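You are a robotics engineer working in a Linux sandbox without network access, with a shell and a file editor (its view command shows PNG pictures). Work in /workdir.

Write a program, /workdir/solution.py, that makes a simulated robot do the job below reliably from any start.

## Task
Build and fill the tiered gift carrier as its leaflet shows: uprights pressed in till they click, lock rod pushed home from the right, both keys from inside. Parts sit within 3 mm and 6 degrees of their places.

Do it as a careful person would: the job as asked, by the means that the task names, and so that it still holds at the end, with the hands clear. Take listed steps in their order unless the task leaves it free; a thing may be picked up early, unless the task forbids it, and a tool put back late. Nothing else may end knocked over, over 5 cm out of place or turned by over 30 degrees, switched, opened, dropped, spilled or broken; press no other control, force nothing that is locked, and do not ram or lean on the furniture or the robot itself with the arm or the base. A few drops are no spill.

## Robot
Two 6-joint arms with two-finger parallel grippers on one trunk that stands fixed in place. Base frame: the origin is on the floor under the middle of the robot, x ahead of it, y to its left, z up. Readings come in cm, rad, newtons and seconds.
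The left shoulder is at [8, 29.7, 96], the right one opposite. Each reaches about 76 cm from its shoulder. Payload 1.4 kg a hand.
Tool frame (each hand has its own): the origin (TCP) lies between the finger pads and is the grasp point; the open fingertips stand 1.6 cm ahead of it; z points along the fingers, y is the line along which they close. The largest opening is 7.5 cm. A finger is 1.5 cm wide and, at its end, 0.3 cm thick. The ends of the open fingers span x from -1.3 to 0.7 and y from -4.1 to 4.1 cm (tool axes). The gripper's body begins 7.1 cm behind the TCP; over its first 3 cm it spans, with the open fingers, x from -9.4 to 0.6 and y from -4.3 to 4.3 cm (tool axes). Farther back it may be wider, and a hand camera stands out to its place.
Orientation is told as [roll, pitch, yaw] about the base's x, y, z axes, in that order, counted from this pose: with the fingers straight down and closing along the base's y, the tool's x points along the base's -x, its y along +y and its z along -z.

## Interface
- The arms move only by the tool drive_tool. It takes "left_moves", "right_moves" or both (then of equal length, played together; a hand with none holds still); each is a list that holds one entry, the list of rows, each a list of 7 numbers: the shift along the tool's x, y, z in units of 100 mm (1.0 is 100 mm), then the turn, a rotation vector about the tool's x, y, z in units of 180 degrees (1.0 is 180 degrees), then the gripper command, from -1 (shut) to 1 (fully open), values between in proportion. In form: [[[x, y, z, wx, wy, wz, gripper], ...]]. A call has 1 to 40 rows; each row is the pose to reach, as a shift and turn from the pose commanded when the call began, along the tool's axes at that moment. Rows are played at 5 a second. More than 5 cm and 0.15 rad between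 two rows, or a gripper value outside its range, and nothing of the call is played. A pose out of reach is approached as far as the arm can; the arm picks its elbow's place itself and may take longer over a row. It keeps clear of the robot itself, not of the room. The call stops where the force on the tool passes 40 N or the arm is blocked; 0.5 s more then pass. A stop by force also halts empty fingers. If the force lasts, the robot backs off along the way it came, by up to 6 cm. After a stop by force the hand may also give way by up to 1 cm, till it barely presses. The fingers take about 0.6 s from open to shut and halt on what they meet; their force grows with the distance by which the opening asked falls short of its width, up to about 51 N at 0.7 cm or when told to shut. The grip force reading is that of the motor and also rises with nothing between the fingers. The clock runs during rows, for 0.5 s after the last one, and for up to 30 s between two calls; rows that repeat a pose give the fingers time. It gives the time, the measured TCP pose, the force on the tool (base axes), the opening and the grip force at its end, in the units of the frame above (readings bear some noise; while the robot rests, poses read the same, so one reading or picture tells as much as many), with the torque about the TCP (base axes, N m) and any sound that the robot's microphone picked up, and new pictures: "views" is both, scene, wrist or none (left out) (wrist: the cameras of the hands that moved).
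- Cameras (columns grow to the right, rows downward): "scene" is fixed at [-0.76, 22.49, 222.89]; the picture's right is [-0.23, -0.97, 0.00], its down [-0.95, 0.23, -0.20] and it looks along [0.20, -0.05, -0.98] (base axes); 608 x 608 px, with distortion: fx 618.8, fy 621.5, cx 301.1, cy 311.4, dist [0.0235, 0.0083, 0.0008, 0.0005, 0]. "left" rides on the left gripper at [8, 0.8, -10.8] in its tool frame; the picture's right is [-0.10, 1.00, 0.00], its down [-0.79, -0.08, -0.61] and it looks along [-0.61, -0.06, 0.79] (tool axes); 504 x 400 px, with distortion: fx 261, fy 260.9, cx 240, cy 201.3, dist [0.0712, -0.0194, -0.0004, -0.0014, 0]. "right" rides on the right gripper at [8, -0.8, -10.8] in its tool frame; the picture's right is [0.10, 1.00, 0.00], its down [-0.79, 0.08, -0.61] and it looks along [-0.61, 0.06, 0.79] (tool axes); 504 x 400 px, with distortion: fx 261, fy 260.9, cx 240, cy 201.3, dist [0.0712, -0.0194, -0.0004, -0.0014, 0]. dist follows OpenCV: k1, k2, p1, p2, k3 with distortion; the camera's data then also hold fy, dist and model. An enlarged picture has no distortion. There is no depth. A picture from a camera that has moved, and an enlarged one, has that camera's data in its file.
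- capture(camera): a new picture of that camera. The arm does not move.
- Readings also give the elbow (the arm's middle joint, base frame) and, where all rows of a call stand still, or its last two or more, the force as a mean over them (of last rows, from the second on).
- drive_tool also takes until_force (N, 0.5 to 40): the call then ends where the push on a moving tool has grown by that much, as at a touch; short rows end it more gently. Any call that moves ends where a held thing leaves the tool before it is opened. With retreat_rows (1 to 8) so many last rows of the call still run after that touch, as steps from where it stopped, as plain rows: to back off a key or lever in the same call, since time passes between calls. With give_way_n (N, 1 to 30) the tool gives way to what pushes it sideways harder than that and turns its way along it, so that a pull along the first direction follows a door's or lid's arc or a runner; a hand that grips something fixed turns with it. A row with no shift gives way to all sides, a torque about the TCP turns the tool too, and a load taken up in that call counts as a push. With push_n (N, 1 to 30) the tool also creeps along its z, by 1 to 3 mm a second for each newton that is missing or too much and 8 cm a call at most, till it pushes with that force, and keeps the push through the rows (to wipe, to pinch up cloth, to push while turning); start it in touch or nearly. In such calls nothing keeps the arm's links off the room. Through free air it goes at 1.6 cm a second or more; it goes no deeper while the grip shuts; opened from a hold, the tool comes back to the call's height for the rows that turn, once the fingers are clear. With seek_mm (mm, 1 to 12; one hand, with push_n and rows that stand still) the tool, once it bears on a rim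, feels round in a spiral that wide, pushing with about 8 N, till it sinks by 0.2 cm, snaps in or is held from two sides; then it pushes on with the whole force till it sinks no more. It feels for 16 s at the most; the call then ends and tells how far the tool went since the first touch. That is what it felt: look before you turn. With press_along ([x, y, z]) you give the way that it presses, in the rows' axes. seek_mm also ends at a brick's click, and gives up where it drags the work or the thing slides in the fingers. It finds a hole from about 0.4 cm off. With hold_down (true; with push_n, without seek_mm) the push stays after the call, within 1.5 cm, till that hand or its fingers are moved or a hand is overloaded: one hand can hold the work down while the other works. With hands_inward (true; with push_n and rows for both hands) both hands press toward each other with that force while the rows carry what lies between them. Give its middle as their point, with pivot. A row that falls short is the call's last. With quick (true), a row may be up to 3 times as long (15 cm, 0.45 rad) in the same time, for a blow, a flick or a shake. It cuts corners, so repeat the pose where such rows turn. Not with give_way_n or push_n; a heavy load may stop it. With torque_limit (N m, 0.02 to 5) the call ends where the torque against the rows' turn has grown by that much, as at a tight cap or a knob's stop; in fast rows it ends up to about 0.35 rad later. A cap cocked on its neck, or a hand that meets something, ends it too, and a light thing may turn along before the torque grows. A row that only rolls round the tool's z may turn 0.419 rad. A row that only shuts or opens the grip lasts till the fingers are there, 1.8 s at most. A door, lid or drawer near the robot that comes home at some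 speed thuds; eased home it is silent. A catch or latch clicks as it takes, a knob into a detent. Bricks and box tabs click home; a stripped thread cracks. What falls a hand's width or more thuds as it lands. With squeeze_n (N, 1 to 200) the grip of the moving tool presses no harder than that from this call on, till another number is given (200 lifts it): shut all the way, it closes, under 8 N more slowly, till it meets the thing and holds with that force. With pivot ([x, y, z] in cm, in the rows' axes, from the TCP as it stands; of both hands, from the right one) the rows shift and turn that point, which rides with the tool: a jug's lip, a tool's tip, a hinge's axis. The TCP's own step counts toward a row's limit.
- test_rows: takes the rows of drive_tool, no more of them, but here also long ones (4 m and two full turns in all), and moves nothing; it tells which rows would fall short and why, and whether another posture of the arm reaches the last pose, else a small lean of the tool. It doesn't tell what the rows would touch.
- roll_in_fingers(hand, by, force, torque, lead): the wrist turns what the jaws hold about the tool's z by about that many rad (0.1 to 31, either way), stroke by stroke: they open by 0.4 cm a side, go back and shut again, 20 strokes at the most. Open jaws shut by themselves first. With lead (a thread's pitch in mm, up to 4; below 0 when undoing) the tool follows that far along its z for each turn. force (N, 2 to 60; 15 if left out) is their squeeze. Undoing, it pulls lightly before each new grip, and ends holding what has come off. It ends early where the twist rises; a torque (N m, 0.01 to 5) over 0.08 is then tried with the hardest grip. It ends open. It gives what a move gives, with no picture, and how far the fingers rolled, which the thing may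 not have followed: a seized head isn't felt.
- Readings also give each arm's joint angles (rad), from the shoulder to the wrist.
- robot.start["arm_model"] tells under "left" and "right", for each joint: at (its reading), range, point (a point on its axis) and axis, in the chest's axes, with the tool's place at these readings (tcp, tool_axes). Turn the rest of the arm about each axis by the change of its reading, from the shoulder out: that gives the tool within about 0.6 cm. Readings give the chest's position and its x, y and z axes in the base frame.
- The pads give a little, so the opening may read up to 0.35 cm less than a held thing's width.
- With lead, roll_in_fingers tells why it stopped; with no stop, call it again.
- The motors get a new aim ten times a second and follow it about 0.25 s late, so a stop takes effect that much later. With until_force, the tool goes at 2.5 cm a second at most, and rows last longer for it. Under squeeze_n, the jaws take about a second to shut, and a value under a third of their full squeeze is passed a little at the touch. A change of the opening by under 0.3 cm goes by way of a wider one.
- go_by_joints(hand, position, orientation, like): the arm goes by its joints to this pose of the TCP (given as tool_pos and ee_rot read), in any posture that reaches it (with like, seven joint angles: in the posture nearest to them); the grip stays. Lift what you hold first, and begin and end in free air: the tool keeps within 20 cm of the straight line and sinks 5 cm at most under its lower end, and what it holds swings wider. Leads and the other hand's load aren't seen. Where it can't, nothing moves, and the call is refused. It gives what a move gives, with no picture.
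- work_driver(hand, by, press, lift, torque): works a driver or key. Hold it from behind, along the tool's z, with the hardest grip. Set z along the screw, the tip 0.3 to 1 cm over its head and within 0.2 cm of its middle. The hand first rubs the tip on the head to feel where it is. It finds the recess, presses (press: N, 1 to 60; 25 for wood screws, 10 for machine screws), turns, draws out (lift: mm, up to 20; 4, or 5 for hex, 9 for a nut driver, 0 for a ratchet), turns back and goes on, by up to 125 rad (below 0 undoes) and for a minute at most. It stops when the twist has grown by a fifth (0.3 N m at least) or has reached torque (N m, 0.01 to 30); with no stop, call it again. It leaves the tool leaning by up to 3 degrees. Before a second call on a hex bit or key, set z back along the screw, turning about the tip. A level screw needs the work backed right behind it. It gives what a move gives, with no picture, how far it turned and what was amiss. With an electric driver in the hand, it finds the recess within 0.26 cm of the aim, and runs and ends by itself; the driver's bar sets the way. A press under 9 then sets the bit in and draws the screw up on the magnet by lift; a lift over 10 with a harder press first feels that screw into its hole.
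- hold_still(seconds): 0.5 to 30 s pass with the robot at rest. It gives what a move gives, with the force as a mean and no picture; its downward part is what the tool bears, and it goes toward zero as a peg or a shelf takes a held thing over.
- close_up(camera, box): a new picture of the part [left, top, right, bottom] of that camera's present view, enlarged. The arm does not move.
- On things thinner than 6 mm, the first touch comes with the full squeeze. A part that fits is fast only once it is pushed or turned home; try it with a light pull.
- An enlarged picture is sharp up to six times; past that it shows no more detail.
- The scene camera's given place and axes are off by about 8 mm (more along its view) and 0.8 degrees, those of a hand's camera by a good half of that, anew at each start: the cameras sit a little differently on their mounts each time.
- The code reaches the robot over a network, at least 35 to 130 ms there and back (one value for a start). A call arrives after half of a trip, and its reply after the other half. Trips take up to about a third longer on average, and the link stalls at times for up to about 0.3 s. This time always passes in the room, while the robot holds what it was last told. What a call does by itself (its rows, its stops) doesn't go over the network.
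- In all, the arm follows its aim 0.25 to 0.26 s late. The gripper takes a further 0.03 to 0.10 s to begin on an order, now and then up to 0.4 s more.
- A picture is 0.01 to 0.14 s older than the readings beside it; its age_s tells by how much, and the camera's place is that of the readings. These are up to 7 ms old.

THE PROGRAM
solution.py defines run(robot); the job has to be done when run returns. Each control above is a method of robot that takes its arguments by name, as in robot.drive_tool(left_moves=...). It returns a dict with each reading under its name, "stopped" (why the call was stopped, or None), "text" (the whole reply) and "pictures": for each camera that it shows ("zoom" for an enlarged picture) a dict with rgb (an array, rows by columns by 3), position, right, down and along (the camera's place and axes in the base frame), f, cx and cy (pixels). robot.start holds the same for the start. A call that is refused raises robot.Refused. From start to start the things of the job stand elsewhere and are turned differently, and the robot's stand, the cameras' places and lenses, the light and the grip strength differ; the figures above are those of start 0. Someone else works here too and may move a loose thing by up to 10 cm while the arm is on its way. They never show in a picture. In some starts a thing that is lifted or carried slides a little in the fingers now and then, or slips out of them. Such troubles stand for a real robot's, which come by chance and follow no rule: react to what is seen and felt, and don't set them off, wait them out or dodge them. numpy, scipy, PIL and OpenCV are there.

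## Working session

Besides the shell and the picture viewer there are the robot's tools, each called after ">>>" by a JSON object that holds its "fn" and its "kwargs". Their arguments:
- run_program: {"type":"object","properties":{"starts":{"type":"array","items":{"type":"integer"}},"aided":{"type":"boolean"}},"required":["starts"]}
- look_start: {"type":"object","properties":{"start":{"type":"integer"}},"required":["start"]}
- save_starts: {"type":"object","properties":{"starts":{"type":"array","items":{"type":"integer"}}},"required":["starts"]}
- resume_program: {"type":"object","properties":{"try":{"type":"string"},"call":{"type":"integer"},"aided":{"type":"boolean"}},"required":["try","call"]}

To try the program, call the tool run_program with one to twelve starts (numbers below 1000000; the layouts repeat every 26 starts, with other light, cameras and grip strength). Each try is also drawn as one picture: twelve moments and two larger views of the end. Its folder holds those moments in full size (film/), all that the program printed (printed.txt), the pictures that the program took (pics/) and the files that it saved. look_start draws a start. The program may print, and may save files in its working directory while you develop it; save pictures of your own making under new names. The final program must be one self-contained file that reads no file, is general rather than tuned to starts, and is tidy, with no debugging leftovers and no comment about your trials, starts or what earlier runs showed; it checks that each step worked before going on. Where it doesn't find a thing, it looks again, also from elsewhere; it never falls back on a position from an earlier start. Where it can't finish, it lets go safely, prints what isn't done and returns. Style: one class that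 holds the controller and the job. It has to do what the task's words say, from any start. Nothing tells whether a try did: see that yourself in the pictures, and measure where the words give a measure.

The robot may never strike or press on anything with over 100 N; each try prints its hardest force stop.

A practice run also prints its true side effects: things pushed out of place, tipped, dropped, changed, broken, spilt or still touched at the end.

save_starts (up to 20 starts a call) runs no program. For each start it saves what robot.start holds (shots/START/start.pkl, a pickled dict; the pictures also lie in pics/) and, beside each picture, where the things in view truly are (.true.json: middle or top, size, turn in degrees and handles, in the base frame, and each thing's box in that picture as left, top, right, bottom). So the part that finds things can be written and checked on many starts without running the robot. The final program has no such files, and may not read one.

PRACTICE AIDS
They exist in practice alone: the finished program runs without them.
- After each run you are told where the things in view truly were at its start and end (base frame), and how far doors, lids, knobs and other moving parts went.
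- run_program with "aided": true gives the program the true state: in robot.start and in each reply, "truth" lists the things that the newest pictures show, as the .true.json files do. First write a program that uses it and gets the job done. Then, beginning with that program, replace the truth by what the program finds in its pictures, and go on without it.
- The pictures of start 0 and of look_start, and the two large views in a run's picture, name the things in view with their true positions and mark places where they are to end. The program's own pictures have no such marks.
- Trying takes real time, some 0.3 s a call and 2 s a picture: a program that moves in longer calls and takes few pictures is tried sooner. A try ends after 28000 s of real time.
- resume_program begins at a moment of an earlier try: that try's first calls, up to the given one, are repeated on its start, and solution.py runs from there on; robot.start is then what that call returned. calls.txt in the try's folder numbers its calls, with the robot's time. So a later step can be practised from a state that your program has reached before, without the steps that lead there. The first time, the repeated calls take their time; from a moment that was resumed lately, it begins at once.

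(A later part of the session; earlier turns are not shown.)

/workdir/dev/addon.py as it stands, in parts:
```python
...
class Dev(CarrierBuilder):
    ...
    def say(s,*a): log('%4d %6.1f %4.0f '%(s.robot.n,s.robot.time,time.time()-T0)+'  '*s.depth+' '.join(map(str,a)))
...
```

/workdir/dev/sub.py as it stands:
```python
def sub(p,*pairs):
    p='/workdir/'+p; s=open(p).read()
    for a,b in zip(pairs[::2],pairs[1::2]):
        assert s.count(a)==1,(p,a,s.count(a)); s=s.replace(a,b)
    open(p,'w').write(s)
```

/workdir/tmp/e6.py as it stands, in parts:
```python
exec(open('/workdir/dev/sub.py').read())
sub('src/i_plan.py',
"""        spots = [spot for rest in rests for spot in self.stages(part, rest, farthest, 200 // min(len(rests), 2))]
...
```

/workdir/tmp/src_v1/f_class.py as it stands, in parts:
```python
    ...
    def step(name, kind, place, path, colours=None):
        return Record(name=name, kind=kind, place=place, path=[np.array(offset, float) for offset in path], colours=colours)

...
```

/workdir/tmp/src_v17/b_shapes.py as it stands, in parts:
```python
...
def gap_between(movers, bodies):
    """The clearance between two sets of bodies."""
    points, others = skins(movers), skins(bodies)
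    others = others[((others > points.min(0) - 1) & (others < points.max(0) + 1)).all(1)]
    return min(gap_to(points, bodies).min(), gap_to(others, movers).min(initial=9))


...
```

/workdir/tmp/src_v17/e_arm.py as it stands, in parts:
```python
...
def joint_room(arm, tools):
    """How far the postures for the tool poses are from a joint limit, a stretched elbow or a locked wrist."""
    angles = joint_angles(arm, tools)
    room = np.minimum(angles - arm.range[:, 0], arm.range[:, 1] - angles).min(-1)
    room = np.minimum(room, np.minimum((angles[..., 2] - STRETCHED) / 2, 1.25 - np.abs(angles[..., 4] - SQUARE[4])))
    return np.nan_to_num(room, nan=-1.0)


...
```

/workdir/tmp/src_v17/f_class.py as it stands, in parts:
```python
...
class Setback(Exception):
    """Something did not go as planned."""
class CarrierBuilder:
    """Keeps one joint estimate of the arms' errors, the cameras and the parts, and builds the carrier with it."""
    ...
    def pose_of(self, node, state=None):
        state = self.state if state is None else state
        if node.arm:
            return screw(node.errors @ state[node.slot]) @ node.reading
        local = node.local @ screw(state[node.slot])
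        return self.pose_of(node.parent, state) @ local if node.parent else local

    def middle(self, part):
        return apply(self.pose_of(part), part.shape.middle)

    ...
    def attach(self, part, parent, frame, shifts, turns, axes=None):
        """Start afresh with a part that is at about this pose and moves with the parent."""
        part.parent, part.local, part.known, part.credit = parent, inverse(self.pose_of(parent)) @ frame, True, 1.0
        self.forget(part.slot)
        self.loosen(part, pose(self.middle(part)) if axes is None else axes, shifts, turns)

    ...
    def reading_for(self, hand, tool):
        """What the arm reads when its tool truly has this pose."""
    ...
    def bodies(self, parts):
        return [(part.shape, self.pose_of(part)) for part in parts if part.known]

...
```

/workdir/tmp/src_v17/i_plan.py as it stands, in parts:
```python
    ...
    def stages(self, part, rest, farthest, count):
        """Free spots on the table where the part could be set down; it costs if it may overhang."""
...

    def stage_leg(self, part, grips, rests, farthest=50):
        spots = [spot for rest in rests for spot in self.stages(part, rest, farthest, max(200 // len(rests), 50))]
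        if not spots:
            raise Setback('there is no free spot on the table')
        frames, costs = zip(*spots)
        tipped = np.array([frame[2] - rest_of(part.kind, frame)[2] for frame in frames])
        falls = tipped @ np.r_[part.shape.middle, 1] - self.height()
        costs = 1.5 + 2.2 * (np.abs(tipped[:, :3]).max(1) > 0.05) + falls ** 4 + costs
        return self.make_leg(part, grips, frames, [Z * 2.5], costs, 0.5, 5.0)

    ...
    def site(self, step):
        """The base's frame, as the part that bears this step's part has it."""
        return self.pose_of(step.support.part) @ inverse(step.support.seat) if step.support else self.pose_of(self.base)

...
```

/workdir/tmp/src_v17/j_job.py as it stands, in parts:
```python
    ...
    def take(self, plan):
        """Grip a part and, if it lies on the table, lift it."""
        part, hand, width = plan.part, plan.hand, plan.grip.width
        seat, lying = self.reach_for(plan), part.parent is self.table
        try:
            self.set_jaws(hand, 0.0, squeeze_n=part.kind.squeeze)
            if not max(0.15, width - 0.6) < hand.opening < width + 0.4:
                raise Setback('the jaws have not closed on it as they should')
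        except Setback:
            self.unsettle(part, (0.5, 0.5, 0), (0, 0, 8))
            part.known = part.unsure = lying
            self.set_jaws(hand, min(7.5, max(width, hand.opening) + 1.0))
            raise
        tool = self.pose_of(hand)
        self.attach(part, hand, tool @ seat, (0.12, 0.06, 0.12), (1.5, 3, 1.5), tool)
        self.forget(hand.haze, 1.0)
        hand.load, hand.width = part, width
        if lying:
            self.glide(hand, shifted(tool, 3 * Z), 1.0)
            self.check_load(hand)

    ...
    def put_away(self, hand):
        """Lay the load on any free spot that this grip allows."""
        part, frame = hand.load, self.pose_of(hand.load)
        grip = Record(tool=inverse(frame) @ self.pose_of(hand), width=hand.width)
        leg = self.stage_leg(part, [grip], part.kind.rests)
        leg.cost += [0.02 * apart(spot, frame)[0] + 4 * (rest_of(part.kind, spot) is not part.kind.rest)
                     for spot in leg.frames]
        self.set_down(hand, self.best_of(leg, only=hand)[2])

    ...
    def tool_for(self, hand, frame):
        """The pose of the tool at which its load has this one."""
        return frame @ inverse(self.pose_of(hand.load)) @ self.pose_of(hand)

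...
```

```bash
cd /workdir && cat src/g_motion.py; cat mk.sh; cat dev/conf.py; sed -n 1,200p dev/addon.py
```

```text
    # ------------------------------------------------------------ moving

    def call(self, control, **arguments):
        try:
            return getattr(self.robot, control)(**arguments)
        except self.robot.Refused as refusal:
            raise Setback(f'the robot refused: {refusal}') from None

    def play(self, hand, aims, opening=None, **options):
        """Lead the hand's command through these poses."""
        hand.asked = hand.asked if opening is None else opening
        grip = float(np.clip(2 * hand.asked / 7.5 - 1, -1, 1))
        for start in range(0, len(aims), 20):
            moves = [inverse(hand.aim) @ within_reach(hand.arm, aim) for aim in aims[start:start + 20]]
            rows = [[*(move[:3, 3] / 10).tolist(), *(turn_of(move) / math.pi).tolist(), grip] for move in moves]
            reply = self.call('drive_tool', **{hand.name + '_moves': [rows]}, **options)
            self.note(reply)
            self.clicks += any(sound in str(reply.get('heard')) for sound in ('snap', 'click'))
            hand.aim = hand.aim @ pose(moves[-1][:3, 3], turn(turn_of(moves[-1])))
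            if reply['stopped'] or 'out of reach' in reply['text']:
                hand.aim = hand.reading
                raise Setback(reply['stopped'] or 'the arm does not reach')
            if 'leant on' in reply['text']:
                raise Setback('the arm touched something')

    def aim_at(self, hand, aim, step=2.0, **options):
        distance, angle = apart(hand.aim, aim)
        count = max(1, math.ceil(max(distance / step, angle / 0.1)))
        self.play(hand, [blend(hand.aim, aim, (k + 1) / count) for k in range(count)], **options)

    def glide(self, hand, tool, step=2.0, **options):
        """Go straight to a true pose of the tool; the command keeps its present lead over the reading."""
        self.aim_at(hand, self.reading_for(hand, tool) @ inverse(hand.reading) @ hand.aim, step, **options)
        self.check_lead(hand, 2.8)

    def check_lead(self, hand, most):
        """The arm must have followed its command; if not, the command comes back to it."""
        if apart(hand.aim, hand.reading)[0] > most:
            self.aim_at(hand, blend(hand.aim, hand.reading, 0.9))
            if apart(hand.aim, hand.reading)[0] > 0.7 * most:
                hand.aim = hand.reading
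            raise Setback('the arm is held back')

    def strain(self, hand):
        """How far the command leads the arm, beyond what it takes to bear a load."""
        lead = hand.aim[:3, 3] - hand.reading[:3, 3]
        return np.linalg.norm(lead - Z * np.clip(lead[2], 0, 1.2 if hand.load else 0))

    def ease(self, hand):
        """Take back most of a command that presses on something."""
        if self.strain(hand) > 1.15:
            self.aim_at(hand, blend(hand.aim, hand.reading, 0.7))

    def set_jaws(self, hand, opening, **options):
        self.play(hand, [hand.aim], opening, **options)

    def close_in(self, hand, tool, tolerance, point=(0, 0, 0), way=None, tries=4):
        """Correct till a point that rides with the tool is where this pose has it; along the way it matters less.

        False if something holds the hand back.
        """
        lead, force = hand.aim[:3, 3] - hand.reading[:3, 3], hand.force
        for _ in range(tries):
            error = apply(tool, point) - apply(self.pose_of(hand), point)
            if way is not None:
                error -= 0.7 * way * (error @ way)
            if np.linalg.norm(error) < tolerance and apart(tool, self.pose_of(hand))[1] < 0.12 * tolerance:
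                break
            self.glide(hand, tool)
            growth = np.linalg.norm(hand.aim[:3, 3] - hand.reading[:3, 3] - lead)
            if growth > 1.1 or np.linalg.norm(hand.force - force) > 9:
                return False
        return True

    def feel(self, hand, tool, way, press, reach):
        """Go on along the line through a pose till the command leads by `press`, or to `reach` beyond that pose."""
        for _ in range(12):
            gone = (self.pose_of(hand)[:3, 3] - tool[:3, 3]) @ way
            if (hand.aim[:3, 3] - hand.reading[:3, 3]) @ way > press or gone > reach:
                break
            self.glide(hand, shifted(tool, way * (gone + 0.35)), 0.8)

    def obstacles(self, hand, leave=None):
        parts = [part for part in self.parts if part is not leave and part is not hand.load]
        return self.bodies(parts) + self.robot_bodies(self.other(hand)) + self.trunk

    def free_gaps(self, points):
        """How far points are above the table and short of the stands behind the parts."""
        gaps = points[:, 2] - self.height()
        if self.stands:
            limits = np.where(points[:, 1] > self.stands.split + 3, self.stands.left, self.stands.right)
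            gaps = np.minimum(gaps, np.maximum(limits, self.stands.least) - points[:, 0])
        return gaps

    def path_gaps(self, hand, path, obstacles):
        """The clearance of the hand, its wrist and its load at each posture of a path."""
        held = [(hand.load.shape, inverse(self.pose_of(hand)) @ self.pose_of(hand.load))] if hand.load else []
        skin = skins(self.gripper(np.eye(4), max(hand.opening, hand.asked)) + held)
        points = np.array([np.vstack([apply(chain(hand.arm, angles)[0], skin),
                                      skins(self.arm_bodies(hand, angles)[2:])]) for angles in path])
        crowd = points.reshape(-1, 3)
        return np.minimum(gap_to(crowd, obstacles), self.free_gaps(crowd)).reshape(len(path), -1).min(1)

    def detours(self, hand, start, goal):
        """Ways (lists of postures) to the goal: by raised postures, backed off the ends, and around the front."""
        random, ways = self.random, [[start, goal]]
        backs = [-chain(hand.arm, end)[0][:3, 2] for end in (start, goal)]
        for count in range(360):
            shares = np.sort(random.random(2) * 0.3 + (0, 0.7)) if count % 2 else random.random(1)
            vias = list(start + np.outer(shares, goal - start))
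            first, last = (swerved(hand.arm, end, random.uniform(0, 14) * Z + random.uniform(0, 8) * back)
                           for end, back in zip((start, goal), backs))
            if count % 3 == 0:
                vias = [swerved(hand.arm, via, random.normal((-8, 0, 2), (6, 4, 3)))
                        for via in start + np.outer(random.uniform((0.2, 0.7), (0.7, 1)), goal - start)]
            else:
                vias += (0.08 + count / 1200) * random.normal((0, -1.2, -0.2, 0.8, 0, 0), 0.7, (len(vias), 6))
            ways.append([start, *([first] * (count % 5 < 2)), *vias[:count % 7], *([last] * (count % 4 < 2)), goal])
        return ways

    def route(self, hand, goal):
        """Postures along a short way to the goal that keeps well clear of all; a load stays low over the table."""
        start, obstacles = self.posture(hand), self.obstacles(hand)
        ends = np.minimum(self.path_gaps(hand, [start, goal], obstacles), CLEARANCE) - 0.25

        def lengths(way):
            return np.r_[0, np.cumsum(np.linalg.norm(np.diff(way, axis=0) * (50, 45, 35, 25, 20, 12), axis=1) + 1e-6)]

        def along(way, shares):
            marks = lengths(way)
            return np.array([np.interp(shares * marks[-1], marks, joint) for joint in np.transpose(way)]).T

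        def effort(way):
            if not np.isfinite(way).all():
                return np.inf
            tools = np.array([chain(hand.arm, angles)[0] for angles in way])
            if joint_room(hand.arm, tools[1:-1]).min(initial=1) < 0.03:
                return np.inf
            tolls = np.ones(len(way))
            if hand.load:
                beside = np.maximum(self.area[0] - tools[:, :2, 3], 0).max(1)
                tolls += ((tools[:, 2, 3] - self.height()) / 8) ** 2 + (beside / 2) ** 2
            return np.diff(lengths(way)) @ (tolls[:-1] + tolls[1:])

        def want(way, spacing):
            length = lengths(way)[-1]
            shares = np.linspace(0, 1, 2 + math.ceil(length / spacing))
            rise = 0.12 * length * shares
            needed = np.minimum(np.minimum(ends[0] + rise, ends[1] + rise[::-1]), CLEARANCE)
            return ((needed - self.path_gaps(hand, along(way, shares), obstacles)) / np.maximum(needed, 0.3)).max()

        best, least = None, 0.6
        ways = [(effort(way), way) for way in self.detours(hand, start, goal)]
        for cost, way in sorted(ways, key=lambda entry: entry[0]):
            if cost < np.inf and least > 0 and want(way, 9.0) < max(least - 0.03, 0):
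                if (lack := want(way, 2.0)) < least:
                    best, least = way, lack
        if best is None:
            raise Setback('the way is not free')
        for _ in range(150 if hand.load else 0):
            way, number = list(along(best, np.linspace(0, 1, 6)) if len(best) < 6 else best), self.random.integers(1, 5)
            smooth = (way[number - 1] + 2 * way[number] + way[number + 1]) / 4
            way[number] = swerved(hand.arm, smooth, self.random.normal(-Z, 2.5))
            if effort(way) < effort(best) and want(way, 9.0) <= max(least, 0) and want(way, 2.0) <= max(least, 0):
                best = way
        shares = np.linspace(0, 1, 3 + math.ceil(lengths(best)[-1] / (2.4 if least <= 0 else 1.6)))[1:]
        return along(best, shares - 0.6 * np.sin(2 * math.pi * shares) / (2 * math.pi))

    def travel(self, hand, tool, opening=None):
        """Take the tool through free air to a true pose."""
        if opening is not None and abs(opening - hand.asked) > 0.2:
            self.set_jaws(hand, opening)
        reading = self.reading_for(hand, tool)
        if joint_room(hand.arm, np.array([tool, reading])).min() < 0:
            raise Setback('the arm does not reach')
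        path = self.route(hand, joint_angles(hand.arm, tool))
        leads = np.linspace(np.nan_to_num(joint_angles(hand.arm, hand.aim) - self.posture(hand)),
                            joint_angles(hand.arm, reading) - path[-1], len(path))
        aims, last = [], hand.aim
        for aim in (chain(hand.arm, angles)[0] for angles in path + leads):
            distance, angle = apart(last, aim)
            count = math.ceil(max(distance / 4.8, angle / 0.145, 0.1))
            aims += [blend(last, aim, (k + 1) / count) for k in range(count)]
            last = aim
        self.play(hand, aims)
        self.check_lead(hand, 2.4 if hand.load else 1.3)

    def park(self, hand):
        """Swing an arm out to the side, and as far back as it takes to leave the scene camera its view."""
        work = np.array(list(product(range(28, 60, 4), range(-32, 33, 4), (75, 88))), float)
        eye = np.array(self.robot.start['pictures']['scene']['position'])

        def cost(tool):
            bodies = self.gripper(tool, 5.0) + self.arm_bodies(hand, joint_angles(hand.arm, tool))
            return hidden(eye, work, bodies).mean() - tool[0, 3] / 300

        tool = min((flat(*hand.arm.points[0, :2], height, heading * DEG * hand.side) @ pose(X * reach, DOWN)
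                    for heading, reach, height in ((90, 25, 100), (115, 25, 100), (130, 32, 96))), key=cost)
        if apart(self.pose_of(hand), tool)[0] > 4:
            self.travel(hand, tool)
#!/bin/bash
# mk.sh -> development build; mk.sh final -> the plain program
cd /workdir; cat src/[a-z]_*.py > solution.py
[ "$1" = final ] || printf "\n\nexec(compile(open('/workdir/dev/addon.py').read(), 'addon', 'exec'))\n" >> solution.py
python3 -m pyflakes solution.py 2>/dev/null; python3 -c "compile(open('solution.py').read(),'s','exec')"; wc -l solution.py
WRAP='survey overview scan take choose withdraw let_go set_down put_away advance snap_in line_up insert do park travel recover push_home confirm back_out search_table attempt finish watch examine reach_for drop_off nudge identify foresight search_carrier summon'.split()
STOP=16
def main(c):
    try:
        if c.done<0: c.survey(); c.done=0; c.save('survey')
        if c.done==0: c.bring_forward()
        while c.done<min(STOP,len(c.steps)):
            c.do(c.steps[c.done]); c.done+=1; c.save('s%d'%c.done)
    except Setback as e: _print('Stopped',e)
    c.finish()
    _print('done',c.done)
# development add-on: logging, overlays, checkpoints (never part of the final program)
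import glob,pickle,time,os,sys,traceback,json
np.set_printoptions(precision=2,suppress=True,linewidth=190)
_lib=open('/workdir/dev/lib.py').read().split('\n',2)[2]; exec(_lib); np.set_printoptions(precision=2,suppress=True,linewidth=190)
LOG=open('log.txt','a',buffering=1); T0=time.time()
RAW=open('raw.pkl','ab')
_print=print
def log(*a): _print(*a,file=LOG)
class Spy:
    def __init__(s,robot,n=0): s.r=robot; s.n=n; s.start=robot.start; s.Refused=robot.Refused; s.last=s.arm=robot.start; s.time=robot.start['time']
    def __getattr__(s,name):
        f=getattr(s.r,name)
        def call(**kw):
            s.n+=1; s.last=f(**kw); s.time=s.last.get('time',s.time)
            if 'left_tool_pos' in s.last: s.arm=s.last
            pickle.dump(dict(n=s.n,name=name,kw=kw,r={k:v for k,v in s.last.items() if k!='pictures'},cams={k:camera_frame(p) for k,p in (s.last.get('pictures') or {}).items()}),RAW); RAW.flush()
            return s.last
        return call
def f3(v): return '['+' '.join('%.2f'%x for x in np.ravel(v))+']'
def rel(F): return f3(F[:3,3])+f3(turn_of(F)/DEG)
class Dev(CarrierBuilder):
    depth=0
    def say(s,*a): log('%4d %6.1f %4.0f '%(s.robot.n,s.robot.time,time.time()-T0)+'  '*s.depth+' '.join(map(str,a)))
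    def play(s,hand,aims,opening=None,**o):
        r0=hand.reading; a0=hand.aim
        try: CarrierBuilder.play(s,hand,aims,opening,**o)
        finally: s.report(hand,aims,o,r0,a0)
    def report(s,hand,aims,o,r0,a0):
        R=s.robot.arm
        pickle.dump(dict(n=s.robot.n,name='aim',hand=hand.name,aim=hand.aim,a0=a0,r0=r0,reading=hand.reading,q=hand.angles,load=hand.load and hand.load.name,rows=len(aims)),RAW)
        extra=[l for l in R['text'].split('\n') if not l.startswith(('time','left','right','chest'))]
        s.say('mv',hand.name[0],len(aims),'cmd',f3(aims[-1][:3,3]-a0[:3,3]),'got',f3(hand.reading[:3,3]-r0[:3,3]),'lead',f3(hand.aim[:3,3]-hand.reading[:3,3]),'F',np.round(R[hand.name+'_contact_force'],1),'op %.2f/%.2f'%(hand.opening,hand.asked),','.join(o),' | '.join(extra)[:170],s.off(hand))
    def off(s,hand):
        a=getattr(s,'adv',None)
        if not a: return ''
        tool,point=a; B=s.pose_of(s.base)[:3,:3].T
        return 'nose'+f3(B@(apply(s.pose_of(hand),point)-apply(tool,point)))+f3(B@turn_of(s.pose_of(hand)[:3,:3]@tool[:3,:3].T)/DEG)
    def see(s,view,nodes,*a,**k):
        if not nodes: return
        t=time.time(); before=[inverse(s.pose_of(view.camera))@s.pose_of(n) for n in nodes]
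        CarrierBuilder.see(s,view,nodes,*a,**k)
        txt=' '.join('%s:%.2f/%d(%.1f)'%(getattr(n,'name','jaw'),n.match,n.amount,10*np.linalg.norm(apply(b,n.shape.middle)-apply(inverse(view.frame)@s.pose_of(n),n.shape.middle))) for n,b in zip(nodes,before) if n.amount)
        s.say('see',view.camera.name,'f%d'%view.f,'%.1fs'%(time.time()-t),txt)
        known=[p for p in s.parts if p.known and not any(p is n for n in nodes)]
        im=draw(view,s.bodies(list(nodes)+known),[b for h in s.hands for b in s.robot_bodies(h)] if hasattr(nodes[0],'name') else [])
        cv2.putText(im,'%d %s'%(s.robot.n,view.camera.name),(4,16),0,0.55,(0,255,255),2)
        cv2.imwrite('v%04d.jpg'%view.n,im)
    def picture(s,camera,points=None):
        before=[h.reading for h in s.hands]; view=CarrierBuilder.picture(s,camera,points); view.n=s.robot.n
        if camera.parent:
            d=apart(camera.parent.reading@camera.local,camera_frame(s.robot.last['pictures']['zoom']))
            if d[0]>0.35: s.say('DRIFT %.2f %.2f'%(d[0],d[1]/DEG))
        if s.robot.last.get('truth'): s.truth=[t for t in getattr(s,'truth',[]) if t['name'] not in [u['name'] for u in s.robot.last['truth']]]+s.robot.last['truth']
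        return view
    def reconsider(s,view,prior,w,n,good,f):
        r=CarrierBuilder.reconsider(s,view,prior,w,n,good,f)
        if r is not prior: s.say('RETHOUGHT','arm' if good<0.75 else w[0].name)
        return r
    def pin(s,hand,p,d,miss):
        s.say('PIN %.2f'%miss); CarrierBuilder.pin(s,hand,p,d,miss)
    def save(s,tag):
        s.note(s.robot.hold_still(seconds=0.5))
        robot=s.robot; s.robot=None; reply=getattr(s,'reply',None); s.reply=None
        pickle.dump(dict(d=s.__dict__,n=robot.n,start={k:v for k,v in robot.start.items()}),open('ck_%04d_%s.pkl'%(robot.n,tag),'wb')); s.robot=robot; s.reply=reply
        open('/workdir/dev/index.txt','a').write(json.dumps([robot.time,robot.arm['left_tool_pos'],robot.arm['right_tool_pos'],os.path.abspath('ck_%04d_%s.pkl'%(robot.n,tag))])+'\n')
def wrap(name):
    def method(s,*a,**k):
        args=[getattr(x,'name',None) or (getattr(x,'part',None) and x.part.name) or (f3(x[:3,3]) if getattr(x,'shape',0)==(4,4) else '') for x in a]
        s.say('>'+name,*args); s.depth+=1
        if name=='advance': s.adv=(a[1],a[3] if len(a)>3 else (0,0,0))
        try: r=getattr(CarrierBuilder,name)(s,*a,**k)
        except Setback as e: s.say('SETBACK',e); raise
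        finally:
            s.depth-=1
            if name=='advance': s.adv=None
        if name in('choose','foresight'): s.say('plan',r and (r.hand.name,'cost %.2f'%r.cost,'' if r.path else 'staged','w',r.grip.width,'z',f3(r.pick[:3,2])))
        elif r is not None and name not in QUIET: s.say('<'+name,r if not isinstance(r,float) else '%.2f'%r)
        if name in AFTER: AFTER[name](s,*a)
        return r
    setattr(Dev,name,method)
def after_line(s,hand,step,place,*a):
    part=hand.load; s.say('off',rel(inverse(place)@inverse(s.site(step))@s.pose_of(part)),'held',rel(inverse(s.pose_of(hand))@s.pose_of(part)))
def after_watch(s,hand,*a):
    part=hand.load; T=getattr(s,'truth',[]); b=[t for t in T if t['name']=='carrier base']; s.tb=b[0] if b else getattr(s,'tb',None)
    m=apply(s.pose_of(part),part.shape.middle); L=[np.array(t['centre']) for t in T if (from_truth(t) or [0])[0]==part.name]
    if not L or not s.tb: return
    B=s.pose_of(s.base); t=min(L,key=lambda l:np.linalg.norm(l-m)); e=(m-B[:3,3])-(t-np.r_[s.tb['centre'][:2],74])
    J=s.rates_of(part)-s.rates_of(s.base); J=B[:3,:3].T@(J[:3]+np.cross(J[3:].T,m).T)
    s.say('ERR',part.name,f3(e@B[:3,:3]),'sd',f3(np.sqrt(np.diag(J@s.doubt@J.T))),'world',f3(m-t))
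def after_do(s,step):
    s.say('DONE',step.name,getattr(s,'mis','[]'))
def misfit(s,step):
    o,t,a=CarrierBuilder.misfit(s,step); s.mis=f3(o)+'rise %.2f yaw %.1f'%(t,a/DEG); s.say('misfit',s.mis); return o,t,a
Dev.misfit=misfit
def guesses(s,part,view):
    r=CarrierBuilder.guesses(s,part,view); s.say('GUESS',part.name,view.camera.name,f3([g[0] for g in r])); return r
Dev.guesses=guesses
def print(*a): log(*a)
AFTER=dict(line_up=after_line,do=after_do,watch=after_watch); QUIET=('travel','park')
exec(open('/workdir/dev/conf.py').read())
for _n in WRAP:
    if hasattr(CarrierBuilder,_n): wrap(_n)
def run(robot):
    st=robot.start
    if st['time']>0:
        rows=[json.loads(l) for l in open('/workdir/dev/index.txt')]
        if globals().get('FRESH'):
            spy=Spy(robot); spy.start=pickle.load(open('/workdir/shots/%d/start.pkl'%FRESH,'rb')); c=Dev(spy); c.done=-1; c.note(st)
            for h in c.hands: h.aim=h.reading; c.set_jaws(h,7.5)
            globals()['STOP']=FRESH_STOP; return main(c)
        path=globals().get('CK') or [r[3] for r in rows if abs(r[0]-st['time'])<0.3 and np.abs(np.r_[r[1],r[2]]-np.r_[st['left_tool_pos'],st['right_tool_pos']]).max()<0.08][-1]
        ck=pickle.load(open(path,'rb')); c=Dev.__new__(Dev); c.__dict__=ck['d']; c.robot=Spy(robot,ck['n']); c.robot.start=ck['start']; c.depth=0
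        refresh(c); c.note(st); log('resumed',path); globals().get('PREP',lambda c:0)(c)
    else:
        c=Dev(Spy(robot)); c.done=-1
    try: main(c)
    except Exception: traceback.print_exc(file=LOG); _print(traceback.format_exc()[-150:])
def refresh(c):
    c.kinds,old,c.steps=all_kinds(),c.steps,leaflet()
    for p in c.parts: p.kind=c.kinds[p.name]; p.shape=p.kind.shape
    for k,(a,b) in enumerate(zip(c.steps,old)):
        if hasattr(b,'part'): a.part,a.seat,a.done=b.part,b.seat,b.done
        elif k<c.done:
            a.part=min((p for p in c.parts if p.name==a.kind),key=lambda p:apart(c.pose_of(p),c.pose_of(c.base)@a.place)[0]); a.done=True
            a.seat=min((a.place@t for t in a.part.kind.twins),key=lambda F:apart(c.pose_of(c.base)@F,c.pose_of(a.part))[1])
            c.attach(a.part,c.base,c.pose_of(c.base)@a.seat,0.05,0.3)
    c.__dict__.setdefault('surveyed',True)
    for p in c.parts: p.__dict__.setdefault('unsure',False)
    f=CarrierBuilder(c.robot); c.links,c.palm,c.jaws,c.trunk,c.plinth=f.links,f.palm,f.jaws,f.trunk,f.plinth
    for k,v in f.__dict__.items(): c.__dict__.setdefault(k,v)
    for a,b in zip(c.hands+c.parts,f.hands+f.parts):
        for k,v in b.__dict__.items(): a.__dict__.setdefault(k,v)
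```

```bash
cd /workdir && grep -n "unsure" src/*.py | head; grep -n "def gap_between" -A12 src/*.py | cut -c1-160; sed -n '/def __init__/,/^    def /p' src/f_class.py; grep -n "def bodies" -A6 src/*.py; grep -n "def rest_of" -A6 src/*.py
```

```text
src/f_class.py:105:                             colours=colours or kind.colours, known=False, credit=0.0, failed=[], unsure=False)
src/h_vision.py:154:            part.known, part.credit, part.unsure = part.match > 0.5, worth, self.surveyed and len(part.kind.rests) > 1
src/j_job.py:72:        part.known, part.unsure = worth > FAINT or part.match > 0.6, False
src/j_job.py:163:            part.known = part.unsure = lying
src/j_job.py:534:        part.unsure = upset and rest_of(part.kind, plan.goal) is part.kind.rest
src/j_job.py:557:                    if part.unsure:
src/b_shapes.py:95:def gap_between(movers, bodies):
src/b_shapes.py-96-    """The clearance between two sets of bodies."""
src/b_shapes.py-97-    points, others = skins(movers), skins(bodies)
src/b_shapes.py-98-    others = others[((others > points.min(0) - 1) & (others < points.max(0) + 1)).all(1)]
src/b_shapes.py-99-    return min(gap_to(points, bodies).min(), gap_to(others, movers).min(initial=9))
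src/b_shapes.py-100-
src/b_shapes.py-101-
src/b_shapes.py-102-def make_shape(solids, edges, spacing=0.35, grain=1.0, clarity=1.0, label=None):
src/b_shapes.py-103-    """Solids (corner lists) hide things and are kept clear of; edges are cut into sample points.
src/b_shapes.py-104-
src/b_shapes.py-105-    `clarity` is the share of the edges that a picture can be expected to show.
src/b_shapes.py-106-    `label` is a corner of the print on its top.
src/b_shapes.py-107-    """
    def __init__(self, robot):
        self.robot, start = robot, robot.start
        self.random = np.random.default_rng(0)
        self.kinds, self.steps = all_kinds(), leaflet()
        self.jaws, self.palm = (jaw_shape(-1), jaw_shape(1)), palm_shape()
        self.links = [block((-4, -4.5, -4), (4, 4.5, 30.5)), forearm_shape(), wrist_shape()]
        self.plinth = block((-30, -45, 0), (16.5, 45, 88), 0), np.eye(4)
        self.trunk = [self.plinth, (block((-30, -38, 0), (15, 38, 125), 0), np.eye(4))]
        self.state, self.doubt = np.zeros(0), np.zeros((0, 0))
        self.table = self.add_node(None, flat(0, 0, 74))
        self.loosen(self.table, self.table.local, (0, 0, 0.3), 0)
        self.scene = self.add_camera('scene', None, camera_frame(start['pictures']['scene']), (0.8, 0.8, 1.5), 0.8)
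        self.hands = [self.add_hand(name, side) for name, side in (('left', 1), ('right', -1))]
        self.parts = [self.add_part('base', ['wood'])] + [self.add_part(step.kind, step.colours) for step in self.steps]
        self.base, self.stands, self.area, self.surveyed, self.clicks = self.parts[0], None, None, False, 0
        for hand in self.hands:
            hand.haze = self.allot(1)
        self.note(start)

    # ------------------------------------------------------------ the estimate

    def allot(self, count, variance=0.0):
src/f_class.py:172:    def bodies(self, parts):
src/f_class.py-173-        return [(part.shape, self.pose_of(part)) for part in parts if part.known]
src/f_class.py-174-
src/f_class.py-175-    def gripper(self, tool, opening):
src/f_class.py-176-        jaws = [(jaw, tool @ pose(side * Y * opening / 2)) for jaw, side in zip(self.jaws, (-1, 1))]
src/f_class.py-177-        return jaws + [(self.palm, tool)]
src/f_class.py-178-
src/c_parts.py:209:def rest_of(kind, frame):
src/c_parts.py-210-    return max(kind.rests, key=lambda rest: rest[2, :3] @ frame[2, :3])
src/c_parts.py-211-
src/c_parts.py-212-
src/c_parts.py-213-def all_kinds():
src/c_parts.py-214-    along, across = 0.0, math.pi / 2
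src/c_parts.py-215-    walls = [(x, -5.775, 2.7, across, 0.45, 0.02 * x * x) for x in (-4, -2, 0, 2, 4)]
```

```bash
cd /workdir && cat > tmp/ed.py <<'EOF'
exec(open('dev/sub.py').read())
sub('src/f_class.py', """colours=colours or kind.colours, known=False, credit=0.0, failed=[], unsure=False)""",
"""colours=colours or kind.colours, known=False, credit=0.0, failed=[], origins=[],
                             unsure=False)""")
sub('src/i_plan.py', """    def stage_leg(self, part, grips, rests, farthest=50):
        spots = [spot for rest in rests for spot in self.stages(part, rest, farthest, max(200 // len(rests), 50))]
""", """    def stage_leg(self, part, grips, rests, farthest=None, origins=()):
        \"\"\"Each grip with the part at free spots on the table, and at those of its origins that are still free.\"\"\"
        farthest = farthest or max(50, self.middle(self.base)[0] + 2)
        others = self.bodies(other for other in self.parts if other is not part)
        spots = [spot for rest in rests for spot in self.stages(part, rest, farthest, max(200 // len(rests), 50))]
        spots += [(frame, 0.0) for frame in origins if gap_between([(part.shape, frame)], others) > 0.5]
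""")
sub('src/j_job.py', """        tool = self.pose_of(hand)
        self.attach(part, hand, tool @ seat,""", """        tool = self.pose_of(hand)
        if lying:
            part.origins.append(self.pose_of(part))
        self.attach(part, hand, tool @ seat,""",
"""        \"\"\"Lay the load on any free spot that this grip allows.\"\"\"""", """        \"\"\"Lay the load on any free spot that this grip allows, or back where it came from.\"\"\"""",
"""self.stage_leg(part, [grip], part.kind.rests)""", """self.stage_leg(part, [grip], part.kind.rests, origins=part.origins)""")
EOF
python3 tmp/ed.py && cp dev/conf_full.py dev/conf.py && cat >> dev/conf.py <<'EOF'
STOP=3; _line_up=CarrierBuilder.line_up
def _forced(s,hand,step,place,way,tol):
    seen=s.__dict__.setdefault('forced',[])
    tool=s.tool_for(hand,s.site(step)@place); s.say('ROOM %.3f %.3f'%(joint_room(hand.arm,tool),joint_room(hand.arm,s.reading_for(hand,tool))))
    r=_line_up(s,hand,step,place,way,tol)
    if step.kind in ('round',) and step.name not in seen:
        seen.append(step.name); raise Setback('forced')
    return r
CarrierBuilder.line_up=_forced
EOF
./mk.sh; sed -n 100,108p src/f_class.py
```

```text
2335 solution.py
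        return hand

    def add_part(self, name, colours):
        kind = self.kinds[name]
        return self.add_node(self.table, np.eye(4), name=name, kind=kind, shape=kind.shape,
                             colours=colours or kind.colours, known=False, credit=0.0, failed=[], origins=[],
                             unsure=False)

    def pose_of(self, node, state=None):
```

>>> {"fn": "run_program", "kwargs": {"starts": [255,229,73,251], "aided": true}}

```text
start 255: the program ran to its end; ended at 377 s after 222 calls; force stops 0; side effects: none; picture: runs/050_start255/film.png
truly, at the start (base frame, cm): carrier base middle [55.0, 8.5, 75.2], turned -87.0 degrees; round-welled tray middle [53.5, 31.0, 76.2], turned -87.0 degrees; slotted tray middle [54.8, -14.5, 76.2], turned 116.0 degrees; little tea tin middle [42.8, 32.4, 75.3], turned -12.0 degrees; little tea tin middle [41.5, 40.5, 75.3], turned 139.0 degrees; little tea tin middle [41.6, 50.3, 75.3], turned 14.0 degrees; little tea tin middle [70.4, 54.0, 75.3], turned 175.0 degrees; wrapped tea finger middle [49.1, -29.4, 75.1], turned -108.0 degrees; wrapped tea finger middle [44.5, -38.6, 75.1], turned -45.0 degrees; wrapped tea finger middle [60.2, -37.0, 75.1], turned 172.0 degrees; carrier lid middle [68.4, 31.4, 75.7], turned -93.0 degrees; lock rod middle [68.5, -13.3, 74.5], turned -88.0 degrees; carrier handle bar middle [68.1, 10.2, 74.6], turned -81.0 degrees; brass handle key middle [40.8, -19.8, 74.8], turned 87.0 degrees; brass handle key middle [40.2, -28.9, 74.8], turned -64.0 degrees; carrier upright middle [42.0, 16.7, 74.6], turned -91.0 degrees
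truly, at the end (base frame, cm): carrier base middle [55.1, 8.5, 75.2], turned -87.0 degrees; round-welled tray middle [55.0, 8.5, 78.1], turned -88.0 degrees; slotted tray middle [54.8, -14.5, 76.2], turned 116.0 degrees; little tea tin middle [42.8, 32.4, 75.3], turned -12.0 degrees; little tea tin middle [41.5, 40.5, 75.3], turned 139.0 degrees; little tea tin middle [41.6, 50.3, 75.3], turned 14.0 degrees; little tea tin middle [70.4, 54.0, 75.3], turned 175.0 degrees; wrapped tea finger middle [49.1, -29.4, 75.1], turned -108.0 degrees; wrapped tea finger middle [44.5, -38.6, 75.1], turned -45.0 degrees; wrapped tea finger middle [60.2, -37.0, 75.1], turned 172.0 degrees; carrier lid middle [68.4, 31.4, 75.7], turned -93.0 degrees; lock rod middle [68.5, -13.3, 74.5], turned -88.0 degrees; carrier handle bar middle [51.0, 50.7, 74.6], turned -35.0 degrees; brass handle key middle [40.8, -19.8, 74.8], turned 87.0 degrees; brass handle key middle [40.2, -28.9, 74.8], turned -64.0 degrees; carrier upright middle [54.7, 17.2, 84.0], turned -87.0 degrees
done 3

start 229: the program ran to its end; ended at 546 s after 271 calls; force stops 0; side effects: none; picture: runs/050_start229/film.png
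truly, at the start (base frame, cm): carrier base middle [55.0, 8.5, 75.2], turned -87.0 degrees; round-welled tray middle [53.5, 31.0, 76.2], turned -87.0 degrees; slotted tray middle [54.8, -14.5, 76.2], turned 116.0 degrees; little tea tin middle [42.8, 32.4, 75.3], turned -12.0 degrees; little tea tin middle [41.5, 40.5, 75.3], turned 139.0 degrees; little tea tin middle [41.6, 50.3, 75.3], turned 14.0 degrees; little tea tin middle [70.5, 54.0, 75.3], turned 175.0 degrees; wrapped tea finger middle [49.1, -29.4, 75.1], turned -108.0 degrees; wrapped tea finger middle [44.5, -38.6, 75.1], turned -45.0 degrees; wrapped tea finger middle [60.2, -37.1, 75.1], turned 172.0 degrees; carrier lid middle [68.4, 31.4, 75.7], turned -93.0 degrees; lock rod middle [68.5, -13.3, 74.5], turned -88.0 degrees; carrier handle bar middle [68.1, 10.2, 74.6], turned -81.0 degrees; brass handle key middle [40.8, -19.8, 74.8], turned 87.0 degrees; brass handle key middle [40.2, -28.9, 74.8], turned -64.0 degrees; carrier upright middle [42.0, 16.7, 74.6], turned -91.0 degrees
truly, at the end (base frame, cm): carrier base middle [55.0, 8.5, 75.2], turned -87.0 degrees; round-welled tray middle [55.0, 8.5, 78.1], turned -87.0 degrees; slotted tray middle [54.8, -14.5, 76.2], turned 116.0 degrees; little tea tin middle [42.8, 32.4, 75.3], turned -12.0 degrees; little tea tin middle [41.5, 40.5, 75.3], turned 139.0 degrees; little tea tin middle [41.6, 50.3, 75.3], turned 14.0 degrees; little tea tin middle [70.5, 54.0, 75.3], turned 175.0 degrees; wrapped tea finger middle [49.1, -29.4, 75.1], turned -108.0 degrees; wrapped tea finger middle [44.5, -38.6, 75.1], turned -45.0 degrees; wrapped tea finger middle [60.2, -37.1, 75.1], turned 172.0 degrees; carrier lid middle [68.4, 31.4, 75.7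], turned -93.0 degrees; lock rod middle [68.5, -13.3, 74.5], turned -88.0 degrees; carrier handle bar middle [69.1, 9.1, 74.6], turned -85.0 degrees; brass handle key middle [40.8, -19.8, 74.8], turned 87.0 degrees; brass handle key middle [40.2, -28.9, 74.8], turned -64.0 degrees; carrier upright middle [54.5, 17.2, 84.0], turned -88.0 degrees
done 3

start 73: the program ran to its end; ended at 486 s after 260 calls; force stops 0; side effects: none; picture: runs/050_start73/film.png
truly, at the start (base frame, cm): carrier base middle [55.0, 8.5, 75.2], turned -87.0 degrees; round-welled tray middle [53.5, 31.0, 76.2], turned -87.0 degrees; slotted tray middle [54.8, -14.5, 76.2], turned 116.0 degrees; little tea tin middle [42.8, 32.4, 75.3], turned -12.0 degrees; little tea tin middle [41.5, 40.5, 75.3], turned 139.0 degrees; little tea tin middle [41.6, 50.3, 75.3], turned 14.0 degrees; little tea tin middle [70.5, 54.0, 75.3], turned 175.0 degrees; wrapped tea finger middle [49.1, -29.4, 75.1], turned -108.0 degrees; wrapped tea finger middle [44.5, -38.6, 75.1], turned -45.0 degrees; wrapped tea finger middle [60.2, -37.1, 75.1], turned 172.0 degrees; carrier lid middle [68.4, 31.4, 75.7], turned -93.0 degrees; lock rod middle [68.5, -13.3, 74.5], turned -88.0 degrees; carrier handle bar middle [68.1, 10.2, 74.6], turned -81.0 degrees; brass handle key middle [40.8, -19.8, 74.8], turned 87.0 degrees; brass handle key middle [40.2, -28.9, 74.8], turned -64.0 degrees; carrier upright middle [42.0, 16.7, 74.6], turned -91.0 degrees
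truly, at the end (base frame, cm): carrier base middle [54.8, 8.6, 75.2], turned -87.0 degrees; round-welled tray middle [54.8, 8.6, 78.1], turned -87.0 degrees; slotted tray middle [54.8, -14.5, 76.2], turned 116.0 degrees; little tea tin middle [42.8, 32.4, 75.3], turned -12.0 degrees; little tea tin middle [41.5, 40.5, 75.3], turned 139.0 degrees; little tea tin middle [41.6, 50.3, 75.3], turned 14.0 degrees; little tea tin middle [70.5, 54.0, 75.3], turned 175.0 degrees; wrapped tea finger middle [49.1, -29.4, 75.1], turned -108.0 degrees; wrapped tea finger middle [44.5, -38.6, 75.1], turned -45.0 degrees; wrapped tea finger middle [60.2, -37.1, 75.1], turned 172.0 degrees; carrier lid middle [68.4, 31.4, 75.7], turned -93.0 degrees; lock rod middle [68.5, -13.3, 74.5], turned -88.0 degrees; carrier handle bar middle [52.8, 51.5, 74.6], turned -27.0 degrees; brass handle key middle [40.8, -19.8, 74.8], turned 87.0 degrees; brass handle key middle [40.2, -28.9, 74.8], turned -64.0 degrees; carrier upright middle [54.3, 17.2, 84.0], turned -87.0 degrees
done 3

start 251: the program ran to its end; ended at 436 s after 223 calls; force stops 0; side effects: none; picture: runs/050_start251/film.png
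truly, at the start (base frame, cm): carrier base middle [48.9, -2.8, 75.2], turned -91.0 degrees; round-welled tray middle [48.5, 20.6, 76.2], turned -96.0 degrees; slotted tray middle [51.0, -24.6, 76.2], turned -91.0 degrees; little tea tin middle [47.8, 34.7, 75.3], turned 20.0 degrees; little tea tin middle [66.5, 32.4, 75.3], turned -4.0 degrees; little tea tin middle [59.6, 37.3, 75.3], turned -94.0 degrees; little tea tin middle [39.1, 44.0, 75.3], turned 27.0 degrees; wrapped tea finger middle [38.6, -36.4, 75.1], turned 128.0 degrees; wrapped tea finger middle [48.8, -48.4, 75.1], turned -54.0 degrees; wrapped tea finger middle [61.8, -47.4, 75.1], turned -120.0 degrees; carrier lid middle [63.0, 20.5, 75.7], turned -90.0 degrees; lock rod middle [64.6, -29.7, 74.5], turned -99.0 degrees; carrier handle bar middle [64.7, -1.5, 74.6], turned -83.0 degrees; brass handle key middle [49.6, -41.0, 74.8], turned 23.0 degrees; brass handle key middle [46.7, -36.6, 74.8], turned -37.0 degrees; carrier upright middle [34.8, 6.7, 74.6], turned -92.0 degrees
truly, at the end (base frame, cm): carrier base middle [48.8, -3.0, 75.2], turned -91.0 degrees; round-welled tray middle [48.8, -3.0, 78.1], turned -91.0 degrees; slotted tray middle [51.0, -24.6, 76.2], turned -91.0 degrees; little tea tin middle [47.8, 34.7, 75.3], turned 20.0 degrees; little tea tin middle [66.5, 32.4, 75.3], turned -4.0 degrees; little tea tin middle [59.6, 37.3, 75.3], turned -94.0 degrees; little tea tin middle [39.1, 44.0, 75.3], turned 27.0 degrees; wrapped tea finger middle [38.6, -36.4, 75.1], turned 128.0 degrees; wrapped tea finger middle [48.8, -48.4, 75.1], turned -54.0 degrees; wrapped tea finger middle [56.5, -53.6, 75.1], turned -120.0 degrees; carrier lid middle [63.0, 20.5, 75.7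], turned -90.0 degrees; lock rod middle [64.6, -29.7, 74.5], turned -99.0 degrees; carrier handle bar middle [64.7, -1.5, 74.6], turned -83.0 degrees; brass handle key middle [49.6, -41.0, 74.8], turned 23.0 degrees; brass handle key middle [46.7, -36.6, 74.8], turned -37.0 degrees; carrier upright middle [48.7, -11.6, 84.0], turned 89.0 degrees
done 3
```

```bash
cd /workdir && for s in 255 229 73 251; do L=runs/050_start$s/log.txt; echo == $s; grep -E "^[a-z].*: " $L; n=$(grep -n ">do round" $L | head -1 | cut -d: -f1); tail -n +$n $L | grep -E "ROOM|plan |put_away|set_down|SETBACK|DONE|  off " | cut -c1-170 | head -24; done
```

```text
== 255
round-welled tray: forced
 120  229.4  342     plan ('left', 'cost 1.54', '', 'w', 0.45, 'z', '[0.02 -0.50 -0.87]')
 139  266.7  386         ROOM 0.096 0.097
 142  267.9  391         SETBACK forced
 142  267.9  391       SETBACK forced
 142  267.9  391     SETBACK forced
 148  270.3  405     >put_away left
 148  270.3  405       >set_down left [52.43 32.32 74.07]
 166  299.4  450     plan ('left', 'cost 3.77', '', 'w', 0.45, 'z', '[0.14 -0.48 -0.87]')
 183  330.1  485         ROOM 0.098 0.098
 186  331.2  490       off [0.01 -0.26 -0.89][-0.99 0.64 -0.13] held [3.44 5.76 3.04][-0.14 -150.04 -0.14]
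 186  331.2  490         ROOM 0.194 0.183
 189  332.8  494       off [0.10 -0.15 0.07][-0.26 -0.05 -0.30] held [3.44 5.76 3.05][-0.13 -150.04 -0.14]
 218  362.4  542 DONE round-welled tray [0.04 -0.02 -0.01]rise 0.02 yaw -0.0
== 229
bringing the bar forward: the jaws have not closed on it as they should
round-welled tray: forced
 165  384.8  528     plan ('left', 'cost 1.65', '', 'w', 0.45, 'z', '[0.02 -0.50 -0.87]')
 184  425.2  575         ROOM 0.080 0.090
 187  426.6  581         SETBACK forced
 187  426.6  581       SETBACK forced
 187  426.6  581     SETBACK forced
 193  429.4  596     >put_away left
 193  429.4  596       >set_down left [53.26 29.95 74.11]
 210  458.3  636     plan ('left', 'cost 4.01', '', 'w', 0.45, 'z', '[0.03 -0.50 -0.87]')
 229  492.9  680         ROOM 0.069 0.082
 232  494.5  686       off [0.02 0.06 -0.26][-0.37 0.26 -0.09] held [3.50 5.78 3.08][-0.12 -150.37 0.07]
 232  494.5  686         ROOM 0.174 0.177
 236  498.2  693       off [-0.12 -0.19 -0.21][-0.22 0.23 0.05] held [3.50 5.78 3.08][-0.12 -150.37 0.03]
 253  515.2  720         ROOM 0.481 0.477
 256  517.6  726       off [-0.06 -0.05 -0.19][-0.07 -0.10 -0.07] held [3.51 5.76 3.06][0.04 -150.20 -0.24]
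 267  531.3  747 DONE round-welled tray [0.03 0.06 0.04]rise 0.09 yaw -0.2
== 73
bringing the bar forward: the jaws have not closed on it as they should
round-welled tray: forced
 162  341.3  475     plan ('left', 'cost 1.10', '', 'w', 0.45, 'z', '[0.02 -0.50 -0.87]')
 181  378.8  521         ROOM 0.122 0.128
 184  380.1  526         SETBACK forced
 184  380.1  526       SETBACK forced
 184  380.1  526     SETBACK forced
 189  380.1  538     >put_away left
 189  380.1  538       >set_down left [52.45 32.93 74.11]
 206  408.9  581     plan ('left', 'cost 3.49', '', 'w', 0.45, 'z', '[0.07 -0.50 -0.87]')
 221  439.8  617         ROOM 0.115 0.121
 224  441.0  622       off [-0.07 -0.14 -0.65][-0.62 0.44 0.45] held [3.47 5.75 3.05][-0.19 -150.13 -0.11]
 224  441.0  622         ROOM 0.204 0.194
 227  442.7  626       off [0.04 -0.12 0.09][0.05 -0.01 -0.37] held [3.47 5.75 3.05][-0.19 -150.12 -0.13]
 256  472.4  673 DONE round-welled tray [-0.02 -0.01 -0.05]rise -0.00 yaw -0.0
== 251
round-welled tray: forced
 116  253.3  378     plan ('left', 'cost 0.62', '', 'w', 0.45, 'z', '[-0.06 -0.50 -0.87]')
 136  296.9  434         ROOM 0.211 0.199
 139  298.4  440         SETBACK forced
 139  298.4  440       SETBACK forced
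 139  298.4  440     SETBACK forced
 145  300.7  455     >put_away left
 145  300.7  455       >set_down left [42.35 17.64 74.15]
 163  339.5  512     plan ('left', 'cost 2.95', '', 'w', 0.45, 'z', '[0.50 0.01 -0.87]')
 180  379.0  559         ROOM 0.211 0.199
 183  380.1  564       off [-0.12 -0.18 -0.34][-0.45 0.66 0.14] held [1.62 5.76 4.07][-0.16 -150.07 -0.15]
 183  380.1  564         ROOM 0.260 0.246
 186  381.8  570       off [0.04 -0.24 -0.34][-0.46 0.39 -0.06] held [1.62 5.76 4.07][-0.15 -150.05 -0.22]
 194  392.2  588         ROOM 0.335 0.323
 198  395.0  593       off [-0.04 -0.09 0.21][0.06 -0.06 -0.14] held [1.63 5.76 4.05][-0.12 -150.05 -0.31]
 219  418.8  631 DONE round-welled tray [0.01 0.06 0.03]rise 0.04 yaw -0.1
```

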